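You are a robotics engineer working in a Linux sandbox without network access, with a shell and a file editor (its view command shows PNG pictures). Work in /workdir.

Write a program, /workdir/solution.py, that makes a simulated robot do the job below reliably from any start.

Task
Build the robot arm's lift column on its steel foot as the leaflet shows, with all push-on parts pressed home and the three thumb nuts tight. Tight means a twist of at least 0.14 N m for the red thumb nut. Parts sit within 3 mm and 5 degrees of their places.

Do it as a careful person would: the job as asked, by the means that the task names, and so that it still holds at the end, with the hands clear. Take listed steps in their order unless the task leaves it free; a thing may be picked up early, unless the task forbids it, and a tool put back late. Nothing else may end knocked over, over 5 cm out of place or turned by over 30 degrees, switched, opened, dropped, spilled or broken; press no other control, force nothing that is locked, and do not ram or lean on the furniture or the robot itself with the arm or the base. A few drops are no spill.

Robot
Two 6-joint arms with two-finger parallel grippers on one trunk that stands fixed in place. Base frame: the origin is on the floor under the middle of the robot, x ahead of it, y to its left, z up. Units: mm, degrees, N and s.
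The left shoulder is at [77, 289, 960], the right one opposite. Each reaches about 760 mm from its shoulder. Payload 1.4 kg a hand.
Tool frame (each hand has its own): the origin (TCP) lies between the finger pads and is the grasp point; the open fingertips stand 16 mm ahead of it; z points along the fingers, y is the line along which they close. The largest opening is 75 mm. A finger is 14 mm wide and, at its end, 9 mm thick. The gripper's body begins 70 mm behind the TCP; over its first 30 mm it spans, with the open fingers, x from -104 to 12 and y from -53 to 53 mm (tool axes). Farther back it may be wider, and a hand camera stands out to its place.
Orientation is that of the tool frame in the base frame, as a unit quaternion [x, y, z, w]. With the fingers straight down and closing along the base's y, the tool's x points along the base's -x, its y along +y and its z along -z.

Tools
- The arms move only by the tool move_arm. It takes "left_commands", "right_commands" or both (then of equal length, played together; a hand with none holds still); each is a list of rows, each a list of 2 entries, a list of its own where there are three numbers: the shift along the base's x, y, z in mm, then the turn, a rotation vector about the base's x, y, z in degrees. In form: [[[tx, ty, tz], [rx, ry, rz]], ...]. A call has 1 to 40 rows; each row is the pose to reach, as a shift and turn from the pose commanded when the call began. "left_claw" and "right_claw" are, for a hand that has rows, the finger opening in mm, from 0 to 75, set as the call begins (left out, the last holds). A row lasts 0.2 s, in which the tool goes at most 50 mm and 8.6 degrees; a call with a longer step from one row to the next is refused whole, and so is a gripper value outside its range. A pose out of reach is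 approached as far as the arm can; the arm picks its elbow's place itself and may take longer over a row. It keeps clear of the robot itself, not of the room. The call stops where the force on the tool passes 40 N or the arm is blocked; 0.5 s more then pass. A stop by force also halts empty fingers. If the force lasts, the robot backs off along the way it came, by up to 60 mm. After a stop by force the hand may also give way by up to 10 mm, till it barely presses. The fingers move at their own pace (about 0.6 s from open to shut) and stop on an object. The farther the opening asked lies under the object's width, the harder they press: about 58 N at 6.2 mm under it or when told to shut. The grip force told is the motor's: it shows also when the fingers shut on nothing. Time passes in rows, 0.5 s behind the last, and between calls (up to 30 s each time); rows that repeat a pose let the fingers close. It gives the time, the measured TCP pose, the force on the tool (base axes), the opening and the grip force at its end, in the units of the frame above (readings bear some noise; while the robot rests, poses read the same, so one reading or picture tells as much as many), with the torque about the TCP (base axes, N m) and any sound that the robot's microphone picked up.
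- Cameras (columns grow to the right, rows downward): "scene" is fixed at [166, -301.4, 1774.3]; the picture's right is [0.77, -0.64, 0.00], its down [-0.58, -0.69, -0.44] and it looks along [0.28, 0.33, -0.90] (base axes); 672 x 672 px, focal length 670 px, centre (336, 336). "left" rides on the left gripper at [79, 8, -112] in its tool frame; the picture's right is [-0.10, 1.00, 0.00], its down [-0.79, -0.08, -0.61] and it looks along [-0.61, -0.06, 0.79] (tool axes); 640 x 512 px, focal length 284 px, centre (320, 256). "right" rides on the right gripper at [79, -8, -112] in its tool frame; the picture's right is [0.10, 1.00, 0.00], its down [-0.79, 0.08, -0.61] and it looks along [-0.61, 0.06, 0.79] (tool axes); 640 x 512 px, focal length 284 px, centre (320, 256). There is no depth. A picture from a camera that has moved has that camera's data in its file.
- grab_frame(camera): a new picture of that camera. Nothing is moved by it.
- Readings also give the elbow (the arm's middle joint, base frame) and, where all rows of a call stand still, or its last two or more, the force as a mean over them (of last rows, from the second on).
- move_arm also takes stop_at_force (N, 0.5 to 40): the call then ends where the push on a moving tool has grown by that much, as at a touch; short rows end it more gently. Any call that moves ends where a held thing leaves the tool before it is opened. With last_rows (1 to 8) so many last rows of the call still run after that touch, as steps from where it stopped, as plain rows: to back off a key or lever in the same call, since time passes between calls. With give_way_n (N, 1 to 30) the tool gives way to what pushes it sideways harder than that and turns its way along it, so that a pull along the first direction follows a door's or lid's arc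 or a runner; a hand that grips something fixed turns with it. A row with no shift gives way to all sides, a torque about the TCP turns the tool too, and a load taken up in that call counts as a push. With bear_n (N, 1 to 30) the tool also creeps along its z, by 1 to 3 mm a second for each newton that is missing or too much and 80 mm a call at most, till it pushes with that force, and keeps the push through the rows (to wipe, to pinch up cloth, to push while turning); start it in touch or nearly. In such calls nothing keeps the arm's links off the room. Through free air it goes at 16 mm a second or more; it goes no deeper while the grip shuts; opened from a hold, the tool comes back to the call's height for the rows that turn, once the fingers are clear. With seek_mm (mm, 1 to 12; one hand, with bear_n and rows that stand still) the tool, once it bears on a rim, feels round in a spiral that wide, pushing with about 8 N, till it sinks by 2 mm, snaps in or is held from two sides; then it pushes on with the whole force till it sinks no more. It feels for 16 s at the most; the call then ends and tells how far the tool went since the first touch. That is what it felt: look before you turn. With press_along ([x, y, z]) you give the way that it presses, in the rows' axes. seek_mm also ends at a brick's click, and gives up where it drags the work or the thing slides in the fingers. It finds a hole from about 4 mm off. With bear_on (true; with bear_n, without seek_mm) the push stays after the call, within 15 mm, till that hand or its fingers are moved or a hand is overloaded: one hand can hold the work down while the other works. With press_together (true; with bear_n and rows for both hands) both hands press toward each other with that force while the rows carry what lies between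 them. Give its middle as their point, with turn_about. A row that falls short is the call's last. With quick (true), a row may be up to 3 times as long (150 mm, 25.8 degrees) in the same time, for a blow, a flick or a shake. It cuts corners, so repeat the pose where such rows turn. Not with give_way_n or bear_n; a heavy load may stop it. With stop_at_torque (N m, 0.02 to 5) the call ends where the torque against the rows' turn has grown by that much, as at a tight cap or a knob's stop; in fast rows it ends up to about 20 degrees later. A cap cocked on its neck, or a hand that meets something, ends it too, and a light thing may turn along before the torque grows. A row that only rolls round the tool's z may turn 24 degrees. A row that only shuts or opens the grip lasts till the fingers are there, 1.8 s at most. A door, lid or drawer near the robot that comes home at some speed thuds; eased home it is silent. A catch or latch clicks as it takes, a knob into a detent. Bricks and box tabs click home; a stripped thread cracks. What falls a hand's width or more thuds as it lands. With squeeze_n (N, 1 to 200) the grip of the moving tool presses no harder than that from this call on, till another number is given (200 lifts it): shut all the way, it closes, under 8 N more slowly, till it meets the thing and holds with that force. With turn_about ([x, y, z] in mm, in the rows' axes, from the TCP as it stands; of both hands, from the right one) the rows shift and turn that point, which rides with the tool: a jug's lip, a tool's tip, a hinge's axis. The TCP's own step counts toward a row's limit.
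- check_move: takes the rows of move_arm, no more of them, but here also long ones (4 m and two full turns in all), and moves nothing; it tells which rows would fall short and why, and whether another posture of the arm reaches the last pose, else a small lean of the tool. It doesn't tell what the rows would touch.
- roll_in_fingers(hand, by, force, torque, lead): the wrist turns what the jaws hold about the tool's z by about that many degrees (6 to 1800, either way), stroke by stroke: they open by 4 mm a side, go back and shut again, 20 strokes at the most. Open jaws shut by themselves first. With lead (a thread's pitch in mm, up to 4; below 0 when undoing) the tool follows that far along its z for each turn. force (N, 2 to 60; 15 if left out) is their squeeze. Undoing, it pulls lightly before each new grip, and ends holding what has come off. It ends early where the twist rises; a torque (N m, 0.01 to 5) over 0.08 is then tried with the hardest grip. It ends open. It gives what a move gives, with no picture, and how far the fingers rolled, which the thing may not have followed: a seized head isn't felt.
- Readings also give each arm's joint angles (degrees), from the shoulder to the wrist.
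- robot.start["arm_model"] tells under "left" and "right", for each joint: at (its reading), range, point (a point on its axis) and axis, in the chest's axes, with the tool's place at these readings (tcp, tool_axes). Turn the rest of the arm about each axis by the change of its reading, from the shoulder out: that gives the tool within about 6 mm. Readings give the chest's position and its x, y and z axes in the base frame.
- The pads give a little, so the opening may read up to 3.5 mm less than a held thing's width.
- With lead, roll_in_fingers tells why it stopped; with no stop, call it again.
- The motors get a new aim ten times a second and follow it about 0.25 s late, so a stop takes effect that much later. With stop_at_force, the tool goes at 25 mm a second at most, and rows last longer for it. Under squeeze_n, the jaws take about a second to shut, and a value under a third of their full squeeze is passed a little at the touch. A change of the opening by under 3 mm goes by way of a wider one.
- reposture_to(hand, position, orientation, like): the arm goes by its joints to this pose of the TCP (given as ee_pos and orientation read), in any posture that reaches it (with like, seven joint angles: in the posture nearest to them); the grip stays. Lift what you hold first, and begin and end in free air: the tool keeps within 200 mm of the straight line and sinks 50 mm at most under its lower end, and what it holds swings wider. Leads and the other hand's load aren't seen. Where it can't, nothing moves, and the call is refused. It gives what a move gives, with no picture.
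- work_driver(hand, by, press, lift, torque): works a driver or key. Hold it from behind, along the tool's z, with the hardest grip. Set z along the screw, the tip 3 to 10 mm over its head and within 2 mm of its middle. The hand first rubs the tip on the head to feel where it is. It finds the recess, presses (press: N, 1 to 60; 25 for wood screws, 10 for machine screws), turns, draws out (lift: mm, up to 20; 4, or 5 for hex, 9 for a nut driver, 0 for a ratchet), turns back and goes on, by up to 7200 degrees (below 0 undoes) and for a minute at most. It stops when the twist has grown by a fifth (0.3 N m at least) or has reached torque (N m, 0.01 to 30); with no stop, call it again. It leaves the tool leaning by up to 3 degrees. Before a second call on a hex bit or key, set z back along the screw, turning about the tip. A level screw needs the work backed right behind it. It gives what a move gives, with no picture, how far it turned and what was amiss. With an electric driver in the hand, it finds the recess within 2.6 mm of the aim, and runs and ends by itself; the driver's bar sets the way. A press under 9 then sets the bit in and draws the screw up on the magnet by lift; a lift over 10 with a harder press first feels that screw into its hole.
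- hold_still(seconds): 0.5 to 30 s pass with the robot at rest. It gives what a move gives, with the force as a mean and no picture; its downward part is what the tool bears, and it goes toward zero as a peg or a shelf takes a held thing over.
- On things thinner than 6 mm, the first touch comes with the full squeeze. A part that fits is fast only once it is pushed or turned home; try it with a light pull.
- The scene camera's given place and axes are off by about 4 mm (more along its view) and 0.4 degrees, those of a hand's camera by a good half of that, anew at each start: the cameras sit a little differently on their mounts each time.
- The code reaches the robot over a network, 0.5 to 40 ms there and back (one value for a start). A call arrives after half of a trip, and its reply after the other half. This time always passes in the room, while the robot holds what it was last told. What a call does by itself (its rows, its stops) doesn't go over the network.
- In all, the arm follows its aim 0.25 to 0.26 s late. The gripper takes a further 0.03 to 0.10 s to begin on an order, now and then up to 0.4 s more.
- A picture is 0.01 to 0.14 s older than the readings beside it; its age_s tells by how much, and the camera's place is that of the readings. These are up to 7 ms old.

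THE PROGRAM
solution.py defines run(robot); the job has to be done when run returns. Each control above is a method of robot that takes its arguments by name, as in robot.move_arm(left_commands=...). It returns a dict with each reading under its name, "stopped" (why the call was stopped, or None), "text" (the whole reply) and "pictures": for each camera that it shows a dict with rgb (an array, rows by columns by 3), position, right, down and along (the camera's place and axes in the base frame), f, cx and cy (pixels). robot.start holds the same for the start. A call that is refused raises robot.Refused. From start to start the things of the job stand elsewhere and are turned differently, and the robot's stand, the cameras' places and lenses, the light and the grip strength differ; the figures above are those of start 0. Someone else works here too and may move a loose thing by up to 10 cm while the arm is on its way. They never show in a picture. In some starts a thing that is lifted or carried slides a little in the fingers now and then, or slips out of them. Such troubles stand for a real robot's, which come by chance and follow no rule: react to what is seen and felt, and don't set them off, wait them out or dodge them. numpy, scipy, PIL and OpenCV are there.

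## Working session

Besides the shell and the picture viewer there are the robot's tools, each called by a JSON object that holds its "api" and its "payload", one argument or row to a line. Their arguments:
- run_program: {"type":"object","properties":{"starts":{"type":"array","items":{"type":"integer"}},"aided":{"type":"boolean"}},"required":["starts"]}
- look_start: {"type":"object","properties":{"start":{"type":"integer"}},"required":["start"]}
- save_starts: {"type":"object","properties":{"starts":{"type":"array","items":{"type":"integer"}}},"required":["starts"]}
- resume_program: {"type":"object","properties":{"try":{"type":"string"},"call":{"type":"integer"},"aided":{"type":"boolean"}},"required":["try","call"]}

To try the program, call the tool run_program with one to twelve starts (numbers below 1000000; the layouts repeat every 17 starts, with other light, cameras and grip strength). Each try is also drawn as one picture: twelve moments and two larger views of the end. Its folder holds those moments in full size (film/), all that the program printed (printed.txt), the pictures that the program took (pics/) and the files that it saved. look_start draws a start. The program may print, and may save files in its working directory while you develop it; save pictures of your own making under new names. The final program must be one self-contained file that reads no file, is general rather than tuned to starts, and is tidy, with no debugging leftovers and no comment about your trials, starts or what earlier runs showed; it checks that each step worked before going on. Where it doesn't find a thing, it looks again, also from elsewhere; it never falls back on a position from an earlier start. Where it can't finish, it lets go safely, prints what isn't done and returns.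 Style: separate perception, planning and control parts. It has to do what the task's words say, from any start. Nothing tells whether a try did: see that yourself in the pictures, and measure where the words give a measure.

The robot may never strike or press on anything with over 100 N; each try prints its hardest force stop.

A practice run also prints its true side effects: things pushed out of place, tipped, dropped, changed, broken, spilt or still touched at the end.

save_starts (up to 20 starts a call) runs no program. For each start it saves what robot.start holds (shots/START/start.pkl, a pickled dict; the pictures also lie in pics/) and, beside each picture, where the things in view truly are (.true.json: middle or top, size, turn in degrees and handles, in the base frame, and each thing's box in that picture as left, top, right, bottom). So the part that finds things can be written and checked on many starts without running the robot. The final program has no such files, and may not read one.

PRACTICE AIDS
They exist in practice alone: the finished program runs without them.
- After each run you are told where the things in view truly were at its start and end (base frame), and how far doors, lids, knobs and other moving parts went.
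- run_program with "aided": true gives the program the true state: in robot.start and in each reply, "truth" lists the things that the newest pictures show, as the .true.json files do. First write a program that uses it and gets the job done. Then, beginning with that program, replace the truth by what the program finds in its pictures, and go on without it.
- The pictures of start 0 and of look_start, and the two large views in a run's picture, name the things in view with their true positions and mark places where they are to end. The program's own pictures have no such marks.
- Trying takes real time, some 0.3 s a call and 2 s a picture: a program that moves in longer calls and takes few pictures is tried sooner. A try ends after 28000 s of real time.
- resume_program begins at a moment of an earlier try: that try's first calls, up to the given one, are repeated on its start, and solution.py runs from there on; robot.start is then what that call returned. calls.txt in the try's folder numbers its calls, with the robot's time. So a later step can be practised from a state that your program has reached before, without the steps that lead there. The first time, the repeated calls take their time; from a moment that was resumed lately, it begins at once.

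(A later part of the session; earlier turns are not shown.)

```bash
cd /workdir; cat src/00_head* src/10_geometry* src/20_robot*
```

```text
"""Builds the lift column on its steel foot, in the order of the leaflet.

The file has six parts: geometry, models (of the robot and of the kit), perception, planning,
control, and the job that ties them together. Units are mm, degrees and N; poses are 4 x 4
matrices in the robot's base frame unless a comment says otherwise.
"""
from collections import namedtuple
from contextlib import suppress
from dataclasses import dataclass, field
from functools import cached_property, lru_cache
from itertools import product

import cv2
import numpy as np
from scipy.optimize import linear_sum_assignment
from scipy.spatial import ConvexHull
from scipy.spatial.transform import Rotation
# ======================================================================================
# Geometry
# ======================================================================================

def turn(vector):
    """Rotation matrix of a rotation vector in degrees."""
    return Rotation.from_rotvec(np.radians(vector)).as_matrix()


def turn_vector(R):
    return np.degrees(Rotation.from_matrix(R).as_rotvec())


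def pose(place=(0, 0, 0), R=np.eye(3)):
    place, R = np.asarray(place, float), np.asarray(R, float)
    T = np.zeros(np.broadcast_shapes(place.shape[:-1], R.shape[:-2]) + (4, 4))
    T[..., :3, :3], T[..., :3, 3], T[..., 3, 3] = R, place, 1
    return T


def hinge(axis, angle, place=(0, 0, 0)):
    """Pose turned by angle (or by an array of angles) about axis 0, 1 or 2."""
    a = np.radians(angle)
    R = np.zeros(np.shape(a) + (3, 3))
    i, j = (axis + 1) % 3, (axis + 2) % 3
    R[..., axis, axis] = 1
    R[..., i, i] = R[..., j, j] = np.cos(a)
    R[..., j, i], R[..., i, j] = np.sin(a), -np.sin(a)
    return pose(place, R)


def inv(T):
    R = np.swapaxes(T[..., :3, :3], -1, -2)
    return pose(-(R @ T[..., :3, 3:])[..., 0], R)


def apply(T, points):
    """Points (n, 3) moved by one pose or by a stack of poses."""
    return np.asarray(points) @ np.swapaxes(T[..., :3, :3], -1, -2) + T[..., None, :3, 3]


def nudge(T, step):
    """T shifted and turned along its own axes by a 6-vector."""
    step = np.asarray(step, float)
    return T @ pose(step[..., :3], turn(step[..., 3:]))


def gap(A, B):
    """The 6-vector that nudges A onto B."""
    D = inv(A) @ B
    return np.r_[D[:3, 3], turn_vector(D[:3, :3])]


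def raised(T, height):
    return pose(np.multiply.outer(height, [0, 0, 1])) @ T


def yaw_of(T):
    return np.degrees(np.arctan2(T[1, 0], T[0, 0]))


def lean_of(T):
    return np.degrees(np.arccos(np.clip(T[2, 2], -1, 1)))


def wrap(angle, period=360):
    return (angle + period / 2) % period - period / 2


def line(A, B, step=10.0, step_turn=3.0):
    """Poses on the straight way from A (left out) to B."""
    d = gap(A, B)
    n = int(max(np.linalg.norm(d[:3]) / step, np.linalg.norm(d[3:]) / step_turn)) + 1
    return nudge(A, np.arange(1, n + 1)[:, None] / n * d)


def tool_at(place, heading, tilt):
    """Tool pose with level jaws; heading is the way it looks, tilt its lean from straight down."""
    return hinge(2, heading, place) @ hinge(1, 180 - np.asarray(tilt, float))


def box(x0, x1, y0, y1, z0, z1):
    return np.array([[x0, y0], [x1, y0], [x1, y1], [x0, y1]], float), z0, z1


def ring_points(radius, z, n=12, centre=(0, 0)):
    a = (np.arange(n) + 0.5) * 2 * np.pi / n
    return np.c_[centre[0] + radius * np.cos(a), centre[1] + radius * np.sin(a), np.full(n, z)]


def grid(*axes):
    return np.stack(np.meshgrid(*axes, indexing="ij"), -1).reshape(-1, len(axes)).astype(float)


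def skin(corners, step):
    """Points about step apart all over the convex hull of the corners."""
    corners = np.asarray(corners, float)
    points = []
    for face in corners[ConvexHull(corners).simplices]:
        n = int(2 * np.linalg.norm(face - np.roll(face, 1, 0), axis=1).max() / step) + 1
        share = grid(np.arange(n + 1), np.arange(n + 1)) / n
        share = share[share.sum(1) < 1.0001]
        points.append(face[0] + share @ (face[1:] - face[0]))
    points = np.vstack(points)
    return np.vstack([corners, points[np.unique(np.round(points / step), axis=0, return_index=True)[1]]])


class Shape:
    """A solid of upright cylinders (x, y, r, z0, z1), upright convex prisms (outline, z0, z1) and
    convex hulls, with the edges that a picture shows of it. rings (x, y, r, z) and lines (a, b)
    are further edges, such as the rims of holes."""

    def __init__(self, cylinders=(), prisms=(), hulls=(), rings=(), lines=(), step=1.5):
        self.cylinders = np.array(cylinders, float).reshape(-1, 5)
        solids = [np.array([[*p, z] for p in o for z in (z0, z1)]) for o, z0, z1 in prisms] + list(hulls)
        faces = [np.unique(ConvexHull(s).equations.round(6), axis=0) for s in solids]
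        self.planes = np.tile([0, 0, 0, -1e3], (len(faces), max(map(len, faces), default=1), 1))
        for planes, face in zip(self.planes, faces):
            planes[:len(face)] = face
        self.pieces = solids + [np.vstack([ring_points(r, z, 16, (x, y)) for z in ends])
                                for x, y, r, *ends in self.cylinders]
        edges = [np.zeros((0, 9))]

        def add_line(a, b, outward):
            a, b = np.array(a, float), np.array(b, float)
            length = np.linalg.norm(b - a)
            n = int(np.clip(length / step, 1, 24))
            share = (np.arange(n)[:, None] + 0.5) / n
            edges.append(np.c_[a + share * (b - a), np.tile([*(b - a) / length, *outward], (n, 1))])

        def add_circle(x, y, r, z, side):
            unit = ring_points(1, 0, int(np.clip(6.3 * r / step, 10, 48)))
            outward = unit * abs(side) + [0, 0, -side if side else 1]
            edges.append(np.c_[[x, y, z] + r * unit, np.cross([0, 0, 1], unit), outward])

        for outline, z0, z1 in prisms:
            along = np.roll(outline, -1, 0) - outline
            out = along[:, ::-1] * [1, -1] / np.linalg.norm(along, axis=1)[:, None]
            for k, corner in enumerate(outline):
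                add_line([*corner, z1], [*(corner + along[k]), z1], [*out[k], -1])
                add_line([*corner, z0], [*(corner + along[k]), z0], [*out[k], 1])
                add_line([*corner, z0], [*corner, z1], [*(out[k] + out[k - 1]), 0])
        for x, y, r, z0, z1 in self.cylinders:
            add_circle(x, y, r, z1, 1)
            add_circle(x, y, r, z0, -1)
        for ring in rings:
            add_circle(*ring, 0)
        for a, b in lines:
            add_line(a, b, (0, 0, 0))
        edges = np.vstack(edges)
        edges = edges[~self.holds(edges[:, :3] + 0.3 * edges[:, 6:])]
        self.points, self.tangents = edges[:, :3], edges[:, 3:6]
        flanks = []
        for x, y, r, z0, z1 in self.cylinders:
            n = int(np.clip((z1 - z0) / step, 1, 20))
            flanks += [(x, y, r, z0 + (k + 0.5) / n * (z1 - z0), side) for k in range(n) for side in (-1, 1)]
        self.flanks = np.array(flanks).reshape(-1, 5)

    @cached_property
    def surface(self):
        return np.vstack([skin(piece, 6.0) for piece in self.pieces])

    @cached_property
    def ball(self):
        """The middle and the radius of a ball round it."""
        corners = np.vstack(self.pieces)
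        middle = (corners.min(0) + corners.max(0)) / 2
        return middle, np.linalg.norm(corners - middle, axis=1).max() + 2

    def holds(self, points):
        c, z = self.cylinders, points[:, 2:]
        radial = np.linalg.norm(points[:, None, :2] - c[:, :2], axis=2)
        in_cylinder = (radial < c[:, 2] - 0.05) & (z > c[:, 3] + 0.05) & (z < c[:, 4] - 0.05)
        depth = np.einsum("mkj,nj->nmk", self.planes[..., :3], points) + self.planes[..., 3]
        return in_cylinder.any(1) | (depth < -0.05).all(2).any(1)

    def edges(self, eye):
        """Edge points and their tangents, with the flanks of the cylinders as seen from eye."""
        centre, r, z, side = self.flanks[:, :2], *self.flanks[:, 2:].T
        d = eye[:2] - centre
        a = np.arctan2(d[:, 1], d[:, 0]) + side * np.arccos(r / np.maximum(np.hypot(*d.T), r))
        flank = np.c_[centre + r[:, None] * np.c_[np.cos(a), np.sin(a)], z]
        return np.vstack([self.points, flank]), np.vstack([self.tangents, np.tile([0, 0, 1.0], (len(z), 1))])

    def hides(self, eye, points, grow=-0.12):
        """Which points the solid, grown by so much, hides from eye."""
        rays, c = points - eye, self.cylinders
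        with np.errstate(divide="ignore", invalid="ignore"):
            offset = eye[:2] - c[:, :2]
            a, b = (rays[:, :2] ** 2).sum(1)[:, None], rays[:, :2] @ offset.T
            root = np.sqrt(b * b - a * ((offset ** 2).sum(1) - (c[:, 2] + grow) ** 2))
            low, high = (c[:, 3] - grow - eye[2]) / rays[:, 2:], (c[:, 4] + grow - eye[2]) / rays[:, 2:]
            enter = np.maximum((-b - root) / a, np.minimum(low, high)).clip(0)
            leave = np.minimum((-b + root) / a, np.maximum(low, high)).clip(None, 1)
            hidden = (enter < leave).any(1)
            slope = np.einsum("mkj,nj->nmk", self.planes[..., :3], rays) + 1e-12
            cross = (grow - self.planes[..., 3] - self.planes[..., :3] @ eye) / slope
            enter = np.where(slope < 0, cross, 0).max(2).clip(0)
            leave = np.where(slope > 0, cross, 1).min(2).clip(None, 1)
        return hidden | (enter < leave).any(1)
# ======================================================================================
# Models: the robot
# ======================================================================================

SIDES = {"left": 1, "right": -1}
JOINT_RANGE = np.array([[-120, 120], [-60, 118], [2, 175], [-88, 88], [-75, 75], [-118, 118]], float)
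UPPER_ARM, FOREARM, WRIST = 264.0, (245.0, 60.0), 74.0
FLANGE = np.array([-44, 0, -166.3])
LONGEST_STRETCH = 513.0
OPEN = 75.0
JOINT_GIVE = np.array([0, 0.03, 0.02, 0.62, 0.85, 0])
JOINT_SOFTNESS = np.array([0.2, 0.16, 0.22, 3.4, 3.2, 4.5])
BASE_PLAY = 0.12
PLATFORM_EDGE, PLATFORM_TOP = 152, 880
PLATFORM = Shape([(65, y, 62, 0, 1010) for y in (-300, 300)], [box(-100, PLATFORM_EDGE, -452, 452, 0, PLATFORM_TOP)])
PLATFORM_ZONE = Shape(PLATFORM.cylinders, [box(-100, PLATFORM_EDGE + 8, -452, 452, 0, PLATFORM_TOP + 8)])


def shoulder(side):
    return np.array([60, 300 * side, 959.9])


def link_poses(side, q):
    """Poses of forearm, wrist and tool for joint angles q (..., 6)."""
    q = np.moveaxis(np.asarray(q, float), -1, 0)
    forearm = hinge(2, q[0], shoulder(side)) @ hinge(1, q[1], (20, 0, 0)) @ hinge(1, q[2] - 90, (0, 0, UPPER_ARM))
    wrist = forearm @ hinge(1, q[3] - 90, (FOREARM[0], 0, FOREARM[1]))
    return forearm, wrist, wrist @ hinge(0, q[4], (0, 0, -WRIST)) @ hinge(2, q[5]) @ hinge(1, 180, FLANGE)


def forward(side, q):
    return link_poses(side, q)[2]


def inverse(side, T):
    """Joint angles for tool poses T, and the slack left to the nearest limit (below 0: no reach)."""
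    centre = T[..., :3, 3] + T[..., :3, :3] @ FLANGE - shoulder(side)
    azimuth = np.degrees(np.arctan2(centre[..., 1], centre[..., 0]))
    R = (hinge(2, -azimuth) @ T)[..., :3, :3]
    pitch = np.degrees(np.arctan2(R[..., 0, 2], -R[..., 2, 2]))
    R = hinge(1, pitch)[..., :3, :3] @ R
    yaw = np.degrees(np.arcsin(np.clip(R[..., 1, 2], -1, 1)))
    roll = np.degrees(np.arctan2(-R[..., 0, 1], -R[..., 0, 0]))
    out = np.hypot(centre[..., 0], centre[..., 1]) - WRIST * np.sin(np.radians(pitch)) - 20
    up = centre[..., 2] + WRIST * np.cos(np.radians(pitch))
    stretch, lower = np.hypot(out, up), np.hypot(*FOREARM)

    def corner(a, b, c):
        return np.degrees(np.arccos(np.clip((a * a + b * b - c * c) / (2 * a * b), -1, 1)))

    lift = np.degrees(np.arctan2(out, up)) - corner(UPPER_ARM, stretch, lower)
    elbow = 180 - corner(UPPER_ARM, lower, stretch) + np.degrees(np.arctan2(FOREARM[1], FOREARM[0]))
    q = np.stack([azimuth, lift, elbow, 180 - pitch - lift - elbow, yaw, roll], -1)
    slack = np.minimum(q - JOINT_RANGE[:, 0], JOINT_RANGE[:, 1] - q).min(-1)
    return q, np.minimum(slack, LONGEST_STRETCH - stretch)


def overdrive(side, q, force):
    """How far each joint's aim has to lie beyond q for the tool to push with this force."""
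    places = forward(side, q + np.eye(7, 6) * 0.01)[:, :3, 3]
    return (places[:6] - places[6]) @ force / 1000 / np.radians(0.01) * JOINT_SOFTNESS


def sag(side, q):
    """How far the links' own weight bends each joint beyond its motor, in degrees."""
    forearm, wrist, tool = link_poses(side, np.asarray(q)[..., None, :] + np.eye(7, 6) * 0.01)
    masses = ((0.8, tool, (-32, 0, -105)), (0.45, wrist, (25, 0, -55)), (1.8, forearm, (78, 0, 28)))
    energy = sum(9.81e-3 * mass * (link[..., 2, :] @ [*centre, 1]) for mass, link, centre in masses)
    return (energy[..., 6:] - energy[..., :6]) / np.radians(0.01) * JOINT_GIVE


# A finger is a blade: rows of (z, x of its back edge, x of its front edge, thickness), tool frame.
BLADE = [(16, -6.4, 5.6, 3.0), (-7, -25, 6, 6.7), (-11, -29, 6, 7.4), (-25, -45, 6.3, 12.7),
         (-38, -75, 6.6, 18), (-45, -104, 7, 22), (-56, -104, 12, 22)]
PALM = grid((-104, 12), (-42, 42), (-90, -56))
PALM_CLEARANCE = np.array([(x, side * y, z) for x, y in ((10, 30), (-22, 52), (-68, 52), (-103, 33))
                           for side in (-1, 1) for z in (-100, -56)])


def finger_hulls(opening, pieces=tuple(zip(BLADE, BLADE[1:])), least=0):
    return [np.array([(x, side * (opening / 2 + y), z) for z, back, front, thick in rows
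                      for x in (back, front) for y in (0, max(thick, least))])
            for side in (-1, 1) for rows in pieces]


def drum(axis, radius, start, end, centre=(0, 0, 0)):
    ends = np.vstack([ring_points(radius, start), ring_points(radius, end)])
    return np.roll(ends, axis + 1, axis=1) + centre


def camera_hulls(side):
    bar = np.vstack([grid([x], y + np.array([-4, 4]), (-124, -116)) for x, y in ((0, 0), (80, 8 * side))])
    return [bar, grid((72, 100), 8 * side + np.array([-14, 14]), (-138, -110))]


@lru_cache(128)
def hand_shape(opening, side=0):
    """The hand with the outline of its fingers as edges; given a side, with its camera too."""
    lines = []
    for sign in (-1, 1):
        back = [(4.5, 0.1, 16), (-6.4, 0.2, 16), (-25.3, 0.6, -7), (-45, 2.6, -25)]
        front = [(5.6, 3, 15), (6, 7.4, -11.3), (6.4, 14.7, -29.8), (7, 22.3, -49.6)]
        for chain in [back, front] + [[(5.6, 0.7, 16), (5.6, 1.3, 16)]] * 3:
            chain = [(x, sign * (opening / 2 + y), z) for x, y, z in chain]
            lines += zip(chain, chain[1:])
    return Shape(hulls=finger_hulls(opening) + [PALM, HAND_MOTOR] + camera_hulls(side) * abs(side), lines=lines)


@lru_cache(128)
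def hand_points(side, opening):
    """Points all over the space that the hand and its camera take up, tool frame."""
    hulls = finger_hulls(opening, [BLADE], 8) + [PALM_CLEARANCE, HAND_MOTOR] + camera_hulls(side)
    return np.vstack([skin(hull, 5.0) for hull in hulls])


HAND_MOTOR = drum(2, 31, -170, -90, (-44, 0, 0))
WRIST_POINTS = np.vstack([skin(drum(0, 33, -35, 88, (0, 0, -WRIST)), 11), skin(drum(1, 35, -42, 42), 11),
                          skin(grid((0, 88), (-33, 33), (-WRIST, 0)), 11)])
FOREARM_POINTS = skin(drum(0, 38, 0, FOREARM[0], (0, 0, FOREARM[1])), 12)


def arm_points(side, q, hand):
    """Points all over an arm at postures q, given those of its hand."""
    forearm, wrist, tool = link_poses(side, q)
    return np.concatenate([apply(tool, hand), apply(wrist, WRIST_POINTS), apply(forearm, FOREARM_POINTS)], -2)


# An arm's errors: six joint offsets, a nudge of its base and a nudge of its camera.
ARM_ERROR_SPREAD = np.array([1, 0.7, 0.7, 2, 2, 2] + [8, 4, 2.5, 0.4, 0.7, 0.01] + [0.5, 0.5, 1, 0.15, 0.15, 0.15])
```

```bash
cd /workdir; cat src/30_kit*
```

```text
# ======================================================================================
# Models: the kit. A part's frame stands on its lowest point; the foot's has the motor's axis
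# as z and looks along y at the rear rod.
# ======================================================================================

TABLE = 742.0
RODS = [(-58, 0), (58, 0), (0, 58)]
FRONT = (0, -52)


def frame(x, y, inner, z0, z1, centre=(0, 0)):
    """The four walls of a pocket."""
    (u, v), (a, b) = centre, inner
    return [box(u - x, u - a, v - y, v + y, z0, z1), box(u + a, u + x, v - y, v + y, z0, z1),
            box(u - x, u + x, v + b, v + y, z0, z1), box(u - x, u + x, v - y, v - b, z0, z1)]


def tee(height):
    return [box(-76.3, 76.3, -18.2, 18.2, 0, height), box(-18.2, 18.2, 18.2, 76.3, 0, height)]


def octagon(a, c, z0, z1):
    return np.array([[a, -c], [a, c], [c, a], [-c, a], [-a, c], [-a, -c], [-c, -a], [c, -a]], float), z0, z1


FOOT = Shape(
    cylinders=[(x, y, *piece) for x, y in RODS for piece in ((12, 8, 75), (4.8, 75, 174), (2.65, 174, 192))],
    prisms=[box(-84.9, 84.9, -70, 79.9, 7.1, 7.2), *frame(24.8, 24.8, (21.35, 21.35), 8, 19.1)[:3],
            box(-24.8, -9.2, -24.8, -21.35, 8, 19.1), box(9.2, 24.8, -24.8, -21.35, 8, 19.1),
            box(-13, 13, -60.6, -43.4, 8, 53), box(-8.2, 8.2, -58.8, -55.3, 53, 61.3),
            box(-8.2, 8.2, -48.7, -45.2, 53, 61.3)], step=2.0)

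# A grip: the point of the part that the finger tips come down to, the headings that the hand may
# have there (None: any), and the part's width between the pads.
Grip = namedtuple("Grip", "point headings width drawback", defaults=[0])


@dataclass(eq=False)
class Kind:
    name: str
    shape: Shape
    spots: dict
    symmetry: int
    grips: list
    seats: list
    entry: float
    drops: tuple = (0,)
    lean: float = 0.3
    rest: float = 0
    clicks: bool = True

    @cached_property
    def halo(self):
        """Points on the table just round it."""
        ways = ring_points(1, 0, 16)
        corners = np.vstack(self.shape.pieces) * [1, 1, 0]
        return corners[(ways @ corners.T).argmax(1)] + ways * (5 + self.radius / 15)

    @property
    def height(self):
        return np.vstack(self.shape.pieces)[:, 2].max()

    @property
    def radius(self):
        return np.linalg.norm(np.vstack(self.shape.pieces)[:, :2], axis=1).max()


def disc(name, radius, height, holes, spots, grip_heights, seats, entry, hub=(0, 0), **more):
    """A round part, which may stand on a hub (radius, height)."""
    cylinders = [(0, 0, radius, hub[1], height)] + [(0, 0, hub[0], 0, hub[1])] * (hub[1] > 0)
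    shape = Shape(cylinders, rings=[(0, 0, r, height) for r in holes])
    grips = [Grip((0, 0, z), None, 2 * radius, k) for k, z in enumerate(grip_heights)]
    return Kind(name, shape, spots, 0, grips, seats, entry, **more)


def tee_grips(z, drawback=0):
    return [Grip((x * share, y * share, z), (0, 180) if x else (90, 270), 36.3, drawback + k)
            for k, share in enumerate((0.65, 1)) for x, y in RODS]


def on_rods(z):
    return [(x, y, z) for x, y in RODS[::-1]]


MOTOR = Kind(
    "stepper motor",
    Shape([(0, 0, 10.5, 38, 39.7), (0, 0, 2.3, 39.7, 60)], [octagon(21, 16.8, 0, 38), box(-8, 8, -28, -21, 1.5, 7.5)],
          rings=[(x, y, 1.5, 38) for x, y in product((-15.5, 15.5), repeat=2)]),
    {"not green": np.vstack([ring_points(16, 38), ring_points(20.5, 19)]), "grey": ring_points(15, 38)}, 1,
    [Grip((0, y, z), (90, 270), 42, (z - 24 - y / 2) / 8) for y in (0, -7, -14) for z in (24, 29)]
    + [Grip((0, 0, 42), range(254, 287, 4), 4.6, 8)], [(0, 0, 8)], 11, drops=(0, 6), clicks=False)
SWITCH = Kind(
    "limit switch",
    Shape([(0, 0, 1.9, 21, 26)], [box(-12, 12, -7.6, 7.6, 8.6, 9.6), box(-9.7, 9.7, -3.4, 3.4, 9.6, 21)]),
    {"red": grid((-11, -5, 5, 11), (-6.3, 6.3), [9.6]), "black": grid((-7.5, -5, 5, 7.5), [0], (16, 20))}, 2,
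    [Grip((0, 0, 12.5), (90, 270), 19.4, 1), Grip((0, 0, 12.5), (0, 180), 6.9)], [(*FRONT, 56)], 6)
COUPLER = disc("shaft coupler", 9.35, 25, [5], {"blue": np.vstack([ring_points(7.4, 25), ring_points(5, 8)])},
               (10, 16), [(0, 0, 56)], 12)
SPINDLE = Kind(
    "spindle", Shape([(0, 0, 4, 0, 18), (0, 0, 10.8, 18, 22), (0, 0, 4.9, 22, 35), (0, 0, 3.75, 35, 139)]),
    {"brass": ring_points(8, 22)}, 0, [Grip((0, 0, 95), None, 8)], [(0, 0, 69)], 12, lean=2, rest=4)
STOP = disc("bump stop", 13.9, 15.5, [5.2], {"black": np.vstack([ring_points(10, 15.5), ring_points(13.5, 8)])},
            (2.5, 7), on_rods(75), 117, drops=(0, 15, 30, 45, 60, 75), clicks=False)
CARRIAGE = Kind(
    "carriage",
    Shape(prisms=tee(17.5) + [box(-15.1, 15.1, -61.6, -18.2, 0, 7.7), *frame(15.1, 9.6, (12.1, 6.7), 7.7, 17.5, FRONT)],
          rings=[(x, y, 9.5, 17.5) for x, y in RODS] + [(0, 0, 5, 17.5)], step=2.5),
    {"orange": np.r_[grid((-72, -40, -20, 20, 40, 72), (-12, 12), [17]), grid((-12, 12), (-50, -30, 30, 45, 72), [8])]},
    1, [Grip((0, -50, 2.5), (90, 270), 30), *tee_grips(3, 1)], [(0, 0, 91)], 118, drops=(0, 10, 25, 45))
BUSH = Kind(
    "rod bearing",
    Shape([(0, 0, 9.2, 0, 16.5), (0, 0, 15, 16.5, 19.3), (0, 0, 9.3, 19.3, 35.5)], rings=[(0, 0, 5.3, 35.5)]),
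    {"not green": ring_points(12.3, 19.3), "grey": ring_points(7.4, 35.5)}, 0,
    [Grip((0, 0, 22), None, 18.6), Grip((0, 0, 29), None, 18.6, 1)], on_rods(93), 99)
SERVO = Kind(
    "servo", Shape([(0, 0, 2.4, 26, 31.7)], [box(-11.4, 11.4, -6, 6, 0, 26)]),
    {"blue": grid((-9.5, -6, 6, 9.5), (-4, 4), [26])}, 2,
    [Grip((0, 0, 13), (90, 270), 23), Grip((0, 0, 13), (0, 180), 12)], [(*FRONT, 99)], 10)
PINION = disc("pinion", 11.7, 14, [], {"yellow": np.vstack([ring_points(9, 14), ring_points(4, 14, 4)])},
              [4], [(*FRONT, 126)], 5, hub=(5, 5.7), lean=8)
PLATE = Kind(
    "top plate",
    Shape([(0, 0, 15.1, 10, 13)], tee(10), rings=[(x, y, 3, 10) for x, y in RODS] + [(0, 0, 12.8, 13)], step=2.5),
    {"white": np.r_[grid((-72, -45, -25, 25, 45, 72), (-12, 12), [10]), grid((-12, 12), (30, 45, 72), [10])]}, 1,
    tee_grips(2), [(0, 0, 174)], 34)
BEARING = disc("ball bearing", 11.5, 8, [9.6, 6.3, 4.2], {"red": ring_points(8, 8), "not red": ring_points(4.3, 8)},
               [2], [(0, 0, 184)], 24, drops=(0, 3))
NUT = disc("thumb nut", 10.7, 12, [2.7], {"red": np.vstack([ring_points(9, 12, 6), ring_points(4.7, 12)])},
           [3], on_rods(184), 8, hub=(6.5, 3))
WHEEL = disc("hand wheel", 14.5, 20, [], {"purple": np.vstack([ring_points(11, 20), ring_points(4, 20, 4)])},
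             [8], [(0, 0, 196)], 12, hub=(8.4, 9))

ORDER = [MOTOR, SWITCH, COUPLER, SPINDLE, STOP, CARRIAGE, BUSH, SERVO, PINION, PLATE, BEARING, NUT, WHEEL]

STAND = Kind("foot", FOOT, {"grey": grid((-75, -35, 35, 75), (-62, -30, 35, 72), [7])}, 1, [], [()], 0)
CUP = Shape([(0, 0, 10.5, 4, 21)], [box(-22, 22, -28, 28, 0, 4)])
MOTOR_PLUG = grid((-5, 0, 5), (-26, -24), [7.5])
LEAFLET_WIDTH = 420
LEAFLET = Shape(prisms=[box(k * 6, 200, -225, 225, 0, k * 10.4 + 14) for k in range(25)])

# The space that is kept clear of until it has been looked at.
UNSEEN = Shape(prisms=[box(150, 570, -400, 790, 0, 200), box(150, 570, -790, -400, 0, 240), box(570, 930, -790, 790, 0, 290)])
LOW_THINGS = Shape(prisms=[box(150, 930, -790, 790, 0, 55)])
```

```bash
cd /workdir; cat src/40_view* src/48_bench* src/49_sight*
```

```text
# ======================================================================================
# Perception: pictures, and fitting shapes to their edges
# ======================================================================================

# Ranges of hue (degrees), saturation and brightness.
COLOURS = {"red": (-15, 17, 0.27, 1, 0.09, 1), "orange": (17, 36, 0.5, 1, 0.3, 1), "brass": (32, 56, 0.45, 1, 0.25, 1),
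           "yellow": (38, 70, 0.32, 1, 0.42, 1), "blue": (198, 234, 0.38, 1, 0.15, 1), "purple": (245, 300, 0.28, 1, 0.2, 1),
           "black": (-30, 330, 0, 0.27, 0, 0.33), "grey": (-30, 330, 0, 0.19, 0.24, 1), "white": (-30, 330, 0, 0.2, 0.66, 1),
           "green": (100, 180, 0.17, 1, 0.08, 1)}


class View:
    """A picture with the pose of its camera. blockers are (shape, pose, growth) of what hides things."""

    def __init__(self, picture, camera, blockers=()):
        self.rgb, self.focal = picture["rgb"], picture["f"]
        self.centre = np.array([picture["cx"], picture["cy"]]) - 0.5
        self.camera, self.blockers = camera, list(blockers)
        self.sightings = []

    def set_tool(self, tool):
        """Places a hand camera's view by the pose of its tool."""
        self.tool, self.camera = tool, tool @ self.arm.mount()
        self.blockers[:1] = [(hand_shape(self.opening), tool, 1.2)]

    @cached_property
    def smooth(self):
        return cv2.GaussianBlur(self.rgb.astype(np.float32), (0, 0), 0.6)

    @cached_property
    def edge_maps(self):
        """How clearly each pixel lies on an edge, for each of 8 directions of its normal."""
        gx, gy = cv2.Sobel(self.smooth, -1, 1, 0), cv2.Sobel(self.smooth, -1, 0, 1)
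        scale = (self.smooth.mean(2) + 60) * 0.8
        slopes = [np.linalg.norm(gx * np.cos(a) + gy * np.sin(a), axis=2) / scale for a in np.arange(8) * np.pi / 8]
        return np.array([cv2.GaussianBlur(np.clip(slopes[k] - slopes[k - 4], 0, 1) * 255, (0, 0), 1.0)
                         for k in range(8)]).astype(np.uint8)

    @cached_property
    def colours(self):
        """For each colour, how far each pixel has it."""
        hsv = cv2.cvtColor(self.smooth / 255, cv2.COLOR_RGB2HSV)
        hsv[..., 0] = (hsv[..., 0] + 30) % 360 - 30
        hsv[hsv[..., 2] < 0.09, 1] = 0
        shares = {name: cv2.GaussianBlur(cv2.inRange(hsv, limits[::2], tuple(np.add(limits[1::2], 1e-3))), (3, 3), 0.7)
                  for name, limits in COLOURS.items()}
        return shares | {f"not {name}": 255 - shares[name] for name in ("green", "red")}

    @cached_property
    def clear(self):
        """255 where the hand itself isn't in the picture."""
        mask = np.full(self.rgb.shape[:2], 255, np.uint8)
        for hull in finger_hulls(self.opening) + [PALM]:
            cv2.fillConvexPoly(mask, cv2.convexHull(self.project(hull, self.tool).astype(np.int32)), 0)
        return cv2.erode(mask, np.ones((9, 9)))

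    def fade(self):
        """Frees the memory of the picture; the sightings stay."""
        for name in ("rgb", "smooth", "edge_maps", "colours", "clear"):
            self.__dict__.pop(name, None)

    def coarseness(self, T):
        """About how many mm a pixel covers of something that lies at T."""
        sight = self.camera[:3, 3] - T[:3, 3]
        distance = np.linalg.norm(sight)
        return distance / self.focal / np.sqrt(max(sight[2] / distance, 0.05))

    def project(self, points, T=np.eye(4)):
        seen = apply(inv(self.camera) @ T, points)
        return seen[..., :2] / seen[..., 2:].clip(1) * self.focal + self.centre

    def inside(self, pixels):
        return ((pixels > 3) & (pixels < np.array(self.rgb.shape[1::-1]) - 4)).all(-1)

    def lookup(self, image, pixels, *channel):
        u, v = np.moveaxis(np.round(pixels).astype(int), -1, 0)
        return image[(*channel, v.clip(0, self.rgb.shape[0] - 1), u.clip(0, self.rgb.shape[1] - 1))]

    def shows(self, points, others=()):
        """Which of these base-frame points are in the picture and hidden by nothing."""
        eye = self.camera[:3, 3]
        seen = self.inside(self.project(points)) & ((points - eye) @ self.camera[:3, 2] > 20)
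        rays = points - eye
        lengths = np.linalg.norm(rays, axis=1)
        for shape, T, grow in [*self.blockers, *others]:
            middle, radius = shape.ball
            middle = T[:3, :3] @ middle + T[:3, 3] - eye
            along = np.minimum(rays @ middle / lengths, lengths)
            near = seen & (middle @ middle - 2 * along * (rays @ middle) / lengths + along ** 2 < radius ** 2)
            if near.any():
                seen[near] = ~shape.hides((eye - T[:3, 3]) @ T[:3, :3], (points[near] - T[:3, 3]) @ T[:3, :3], grow)
        return seen

    def outline(self, bodies, T, others=()):
        """The visible edges of bodies, given as (shape, pose in T): their points in T's frame,
        their pixels and their normals in the picture."""
        points, tangents = [], []
        for shape, local in bodies:
            p, t = shape.edges(apply(inv(T @ local), [self.camera[:3, 3]])[0])
            points.append(apply(local, p))
            tangents.append(t @ local[:3, :3].T)
        points, tangents = np.vstack(points), np.vstack(tangents)
        seen = self.shows(apply(T, points), [(shape, T @ local, -0.12) for shape, local in bodies] + list(others))
        pixels = self.project(points[seen], T)
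        along = self.project(points[seen] + 0.1 * tangents[seen], T) - pixels
        along /= np.linalg.norm(along, axis=1)[:, None] + 1e-12
        return points[seen], pixels, along[:, ::-1] * [1, -1]

    def edges_near(self, pixels, normals, reach):
        """For each pixel, how far along its normal the likeliest edge lies, and how clear that is."""
        if not len(pixels):
            return np.zeros(0), np.zeros(0)
        steps = np.arange(-reach - 1, reach + 1.01, 0.5)
        places = pixels[:, None] + steps[:, None] * normals[:, None]
        along = normals[:, None, ::-1] * [1, -1]
        colours = sum(cv2.remap(self.smooth, (places + k * along).astype(np.float32), None, cv2.INTER_LINEAR,
                                borderMode=cv2.BORDER_REPLICATE) for k in (-1, 0, 1)) / 3
        slope = 100 * np.linalg.norm(colours[:, 2:] - colours[:, :-2], axis=2) / (colours[:, 1:-1].mean(2) + 60)
        peak = (slope[:, 1:-1] >= slope[:, :-2]) & (slope[:, 1:-1] > slope[:, 2:])
        merit = peak * np.sqrt(slope[:, 1:-1]) * np.exp(-0.5 * (steps[2:-2] / (0.7 * reach)) ** 2)
        best, rows = merit.argmax(1), np.arange(len(pixels))
        before, at, after = (slope[rows, best + k] for k in range(3))
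        offset = steps[best + 2] + 0.25 * (before - after) / np.minimum(before - 2 * at + after, -1e-6)
        clearness = (merit.max(1) > 0) * np.clip((at - 2.2) / 7, 0, 1)
        return np.where(clearness > 0, offset, 0), clearness

    def leverage(self, T, points, normals):
        """Pixels that each edge point moves along its normal for each nudge of T."""
        local = inv(self.camera) @ T
        seen = apply(local, points)
        pull = self.focal / seen[:, 2:] * np.c_[normals, -(normals * seen[:, :2]).sum(1) / seen[:, 2]]
        pull = pull @ local[:3, :3]
        return np.c_[pull, np.radians(np.cross(points, pull))]


# quality: the share of the expected edges that were found; information: inverse covariance of a nudge.
Fit = namedtuple("Fit", "pose quality edges information")
EDGE_NOISE = 0.8


def alone(shape):
    return [(shape, np.eye(4))]


def fit(views, bodies, start, spread, prior=None, others=(), reaches=(4, 3, 3, 2, 2, 1.5), pivot=np.eye(4), near=1e4):
    """The pose near start at which the edges of bodies best match the views, given that it lies
    within about spread (a nudge at pivot) of prior. Edges within near of the pivot count most."""
    T, prior = start @ pivot, (start if prior is None else prior) @ pivot
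    bodies = [(shape, inv(pivot) @ local) for shape, local in bodies]
    stiffness = np.diag(1 / np.asarray(spread, float) ** 2)
    for reach in reaches:
        rows = []
        for view in views:
            points, pixels, normals = view.outline(bodies, T, others)
            rows.append(np.c_[view.leverage(T, points, normals), *view.edges_near(pixels, normals, reach),
                              1 + (points ** 2).sum(1) / near ** 2])
        rows = np.vstack(rows)
        J, (offset, clearness, remoteness) = rows[:, :6], rows[:, 6:].T
        step, drift = np.zeros(6), gap(T, prior)
        for _ in range(4):
            weight = clearness / (1 + ((offset - J @ step) / (0.3 * reach)) ** 2) / EDGE_NOISE ** 2 / remoteness
            information = J.T @ (weight[:, None] * J)
            step = np.linalg.solve(information + stiffness, J.T @ (weight * offset) + stiffness @ drift)
        T = nudge(T, step)
    found = (clearness * (abs(offset - J @ step) < 0.8)).sum()
    return Fit(T @ inv(pivot), found / max(len(rows), 20), len(rows), information)


def edge_scores(view, bodies, T, guesses, others=(), most=250):
    """How well the outline that bodies have at T matches the picture at each of the guessed poses."""
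    points, _, normals = view.outline(bodies, T, others)
    if len(points) < 8:
        return np.zeros(len(guesses))
    thin = slice(None, None, len(points) // most + 1)
    channel = np.round(np.arctan2(normals[thin, 1], normals[thin, 0]) * 8 / np.pi).astype(int) % 8
    return view.lookup(view.edge_maps, view.project(points[thin], guesses), channel).mean(1) / 255


def camera_pose(picture):
    U, _, V = np.linalg.svd(np.stack([picture["right"], picture["down"], picture["along"]], 1))
    return pose(picture["position"], U @ V)


def swing_search(view, bodies, T, angle, others=()):
    """T swung about the camera, by up to angle, to where its outline matches best."""
    steps = np.arange(-angle, angle + 0.01, 0.4)
    guesses = view.camera @ pose(R=turn(grid(steps, steps, steps[len(steps) // 2 % 3::3]))) @ inv(view.camera) @ T
    return guesses[edge_scores(view, bodies, T, guesses, others, 150).argmax()]


def fit_mount(picture, mount, opening):
    """The true pose of a hand's camera in the tool frame, from the outline of the open fingers."""
    view, hand = View(picture, np.eye(4)), hand_shape(opening)
    points = apply(inv(mount), hand.points)
    outline = Shape(hulls=[PALM - [0, 0, 1000]])
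    outline.points, outline.tangents = points, hand.tangents @ mount[:3, :3]
    result = fit([view], alone(outline), np.eye(4), [1.5, 1.5, 3, 0.15, 0.15, 0.15], reaches=(9, 8, 6, 4, 4, 3, 2, 1.5))
    return mount @ inv(result.pose), result.quality
class Bench:
    """What is known of the work place: the foot, what is built on it, and what lies around."""

    def __init__(self):
        self.stand = None
        self.built = []
        self.loose = []
        self.fixtures = []
        self.unseen = [(UNSEEN, pose((0, 0, TABLE)))]
        self.mat = None

    @property
    def foot(self):
        return self.stand.pose

    def bodies(self, without=None):
        return ([(shape, self.foot @ local) for shape, local in self.built] + self.fixtures
                + [(thing.kind.shape, thing.pose) for thing in self.loose if thing is not without])

    def blockers(self, without=None):
        return [(shape, T, 0.5) for shape, T in self.bodies(without)]

    def terrain(self, without=None, points=np.zeros((0, 3))):
        return Terrain(self.bodies(without) + self.unseen, points)

    def free_spots(self, thing):
        """Places on the mat where a thing would be clear of all else."""
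        radius = thing.kind.radius
        spots = grid(*(np.arange(low + radius + 8, high - radius - 8, 24) for low, high in self.mat.T), [TABLE])
        spots = np.vstack([spots, [*thing.pose[:2, 3], TABLE]])
        disc = np.vstack([ring_points(r, 0.5, int(r) + 1) for r in np.arange(radius, 0, -8)])
        return spots[self.terrain(thing).room(spots[:, None] + disc, 0) >= 13]
def anchor(view, bench, place, others=()):
    """Corrects a view's pose by the column's edges, above all by those near a place of the foot's frame."""
    start = swing_search(view, bench.built, bench.foot, 2, others)
    result = fit([view], bench.built, start, [3, 3, 3, 0.6, 0.6, 0.6], bench.foot, others, pivot=pose(place), near=70)
    if result.quality > 0.3:
        view.set_tool(bench.foot @ inv(result.pose) @ view.tool)
    return result


def grip_frame(hold):
    """A frame in a held part: on the line between the pads, upright, with y along that line."""
    return hinge(2, yaw_of(hold) + 180, apply(hold, [(0, 0, 10)])[0])


def fit_held(views, bench, kind, hold, part):
    """The pose of a held part that is expected at part. The first view is the holding hand's own;
    the second, if there is one, tells how far along the first's line of sight the part is."""
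    bodies, others, pivot = alone(kind.shape), bench.blockers(), grip_frame(hold)
    spread = np.array([2, 0.8, 2, 0.6, 3, 1.5 if kind.symmetry else 1e-3])
    result = fit(views[:1], bodies, part, spread, others=others, pivot=pivot, reaches=(7, 5, 4, 3, 2, 1.5))
    if len(views) > 1:
        sight = result.pose[:3, 3] - views[0].camera[:3, 3]
        steps = np.arange(-8, 8.1, 0.5)
        guesses = pose(steps[:, None] * sight / np.linalg.norm(sight)) @ result.pose
        scores = edge_scores(views[1], bodies, result.pose, guesses, others) * (1 - steps ** 2 / 250)
        result = fit(views, bodies, guesses[scores.argmax()], spread * [2, 1, 2, 1, 1, 1], part, others, (3, 2, 2, 1.5), pivot)
    return result


def height_on_column(view, bench, kind, goal):
    """How far above its goal a part is seen, and how surely."""
    others, best = bench.blockers(), (0, 0)
    for start in np.arange(0, kind.entry + 10, 12):
        heights = start + np.arange(-6, 6, 0.75)
        T, guesses = raised(goal, start), raised(goal, heights)
        scores = edge_scores(view, alone(kind.shape), T, guesses, others) + 0.6 * colour_scores(view, kind, T, guesses, others)
        best = max(best, (scores.max(), heights[scores.argmax()]))
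    spread = [1, 1, 3, 1, 1, 1 if kind.symmetry else 1e-3]
    result = fit([view], alone(kind.shape), raised(goal, best[1]), spread, others=others, reaches=(3, 2, 2, 1.5))
    colour = colour_scores(view, kind, result.pose, result.pose[None], others)[0]
    return result.pose[2, 3] - goal[2, 3], np.sqrt(result.quality * colour)
```

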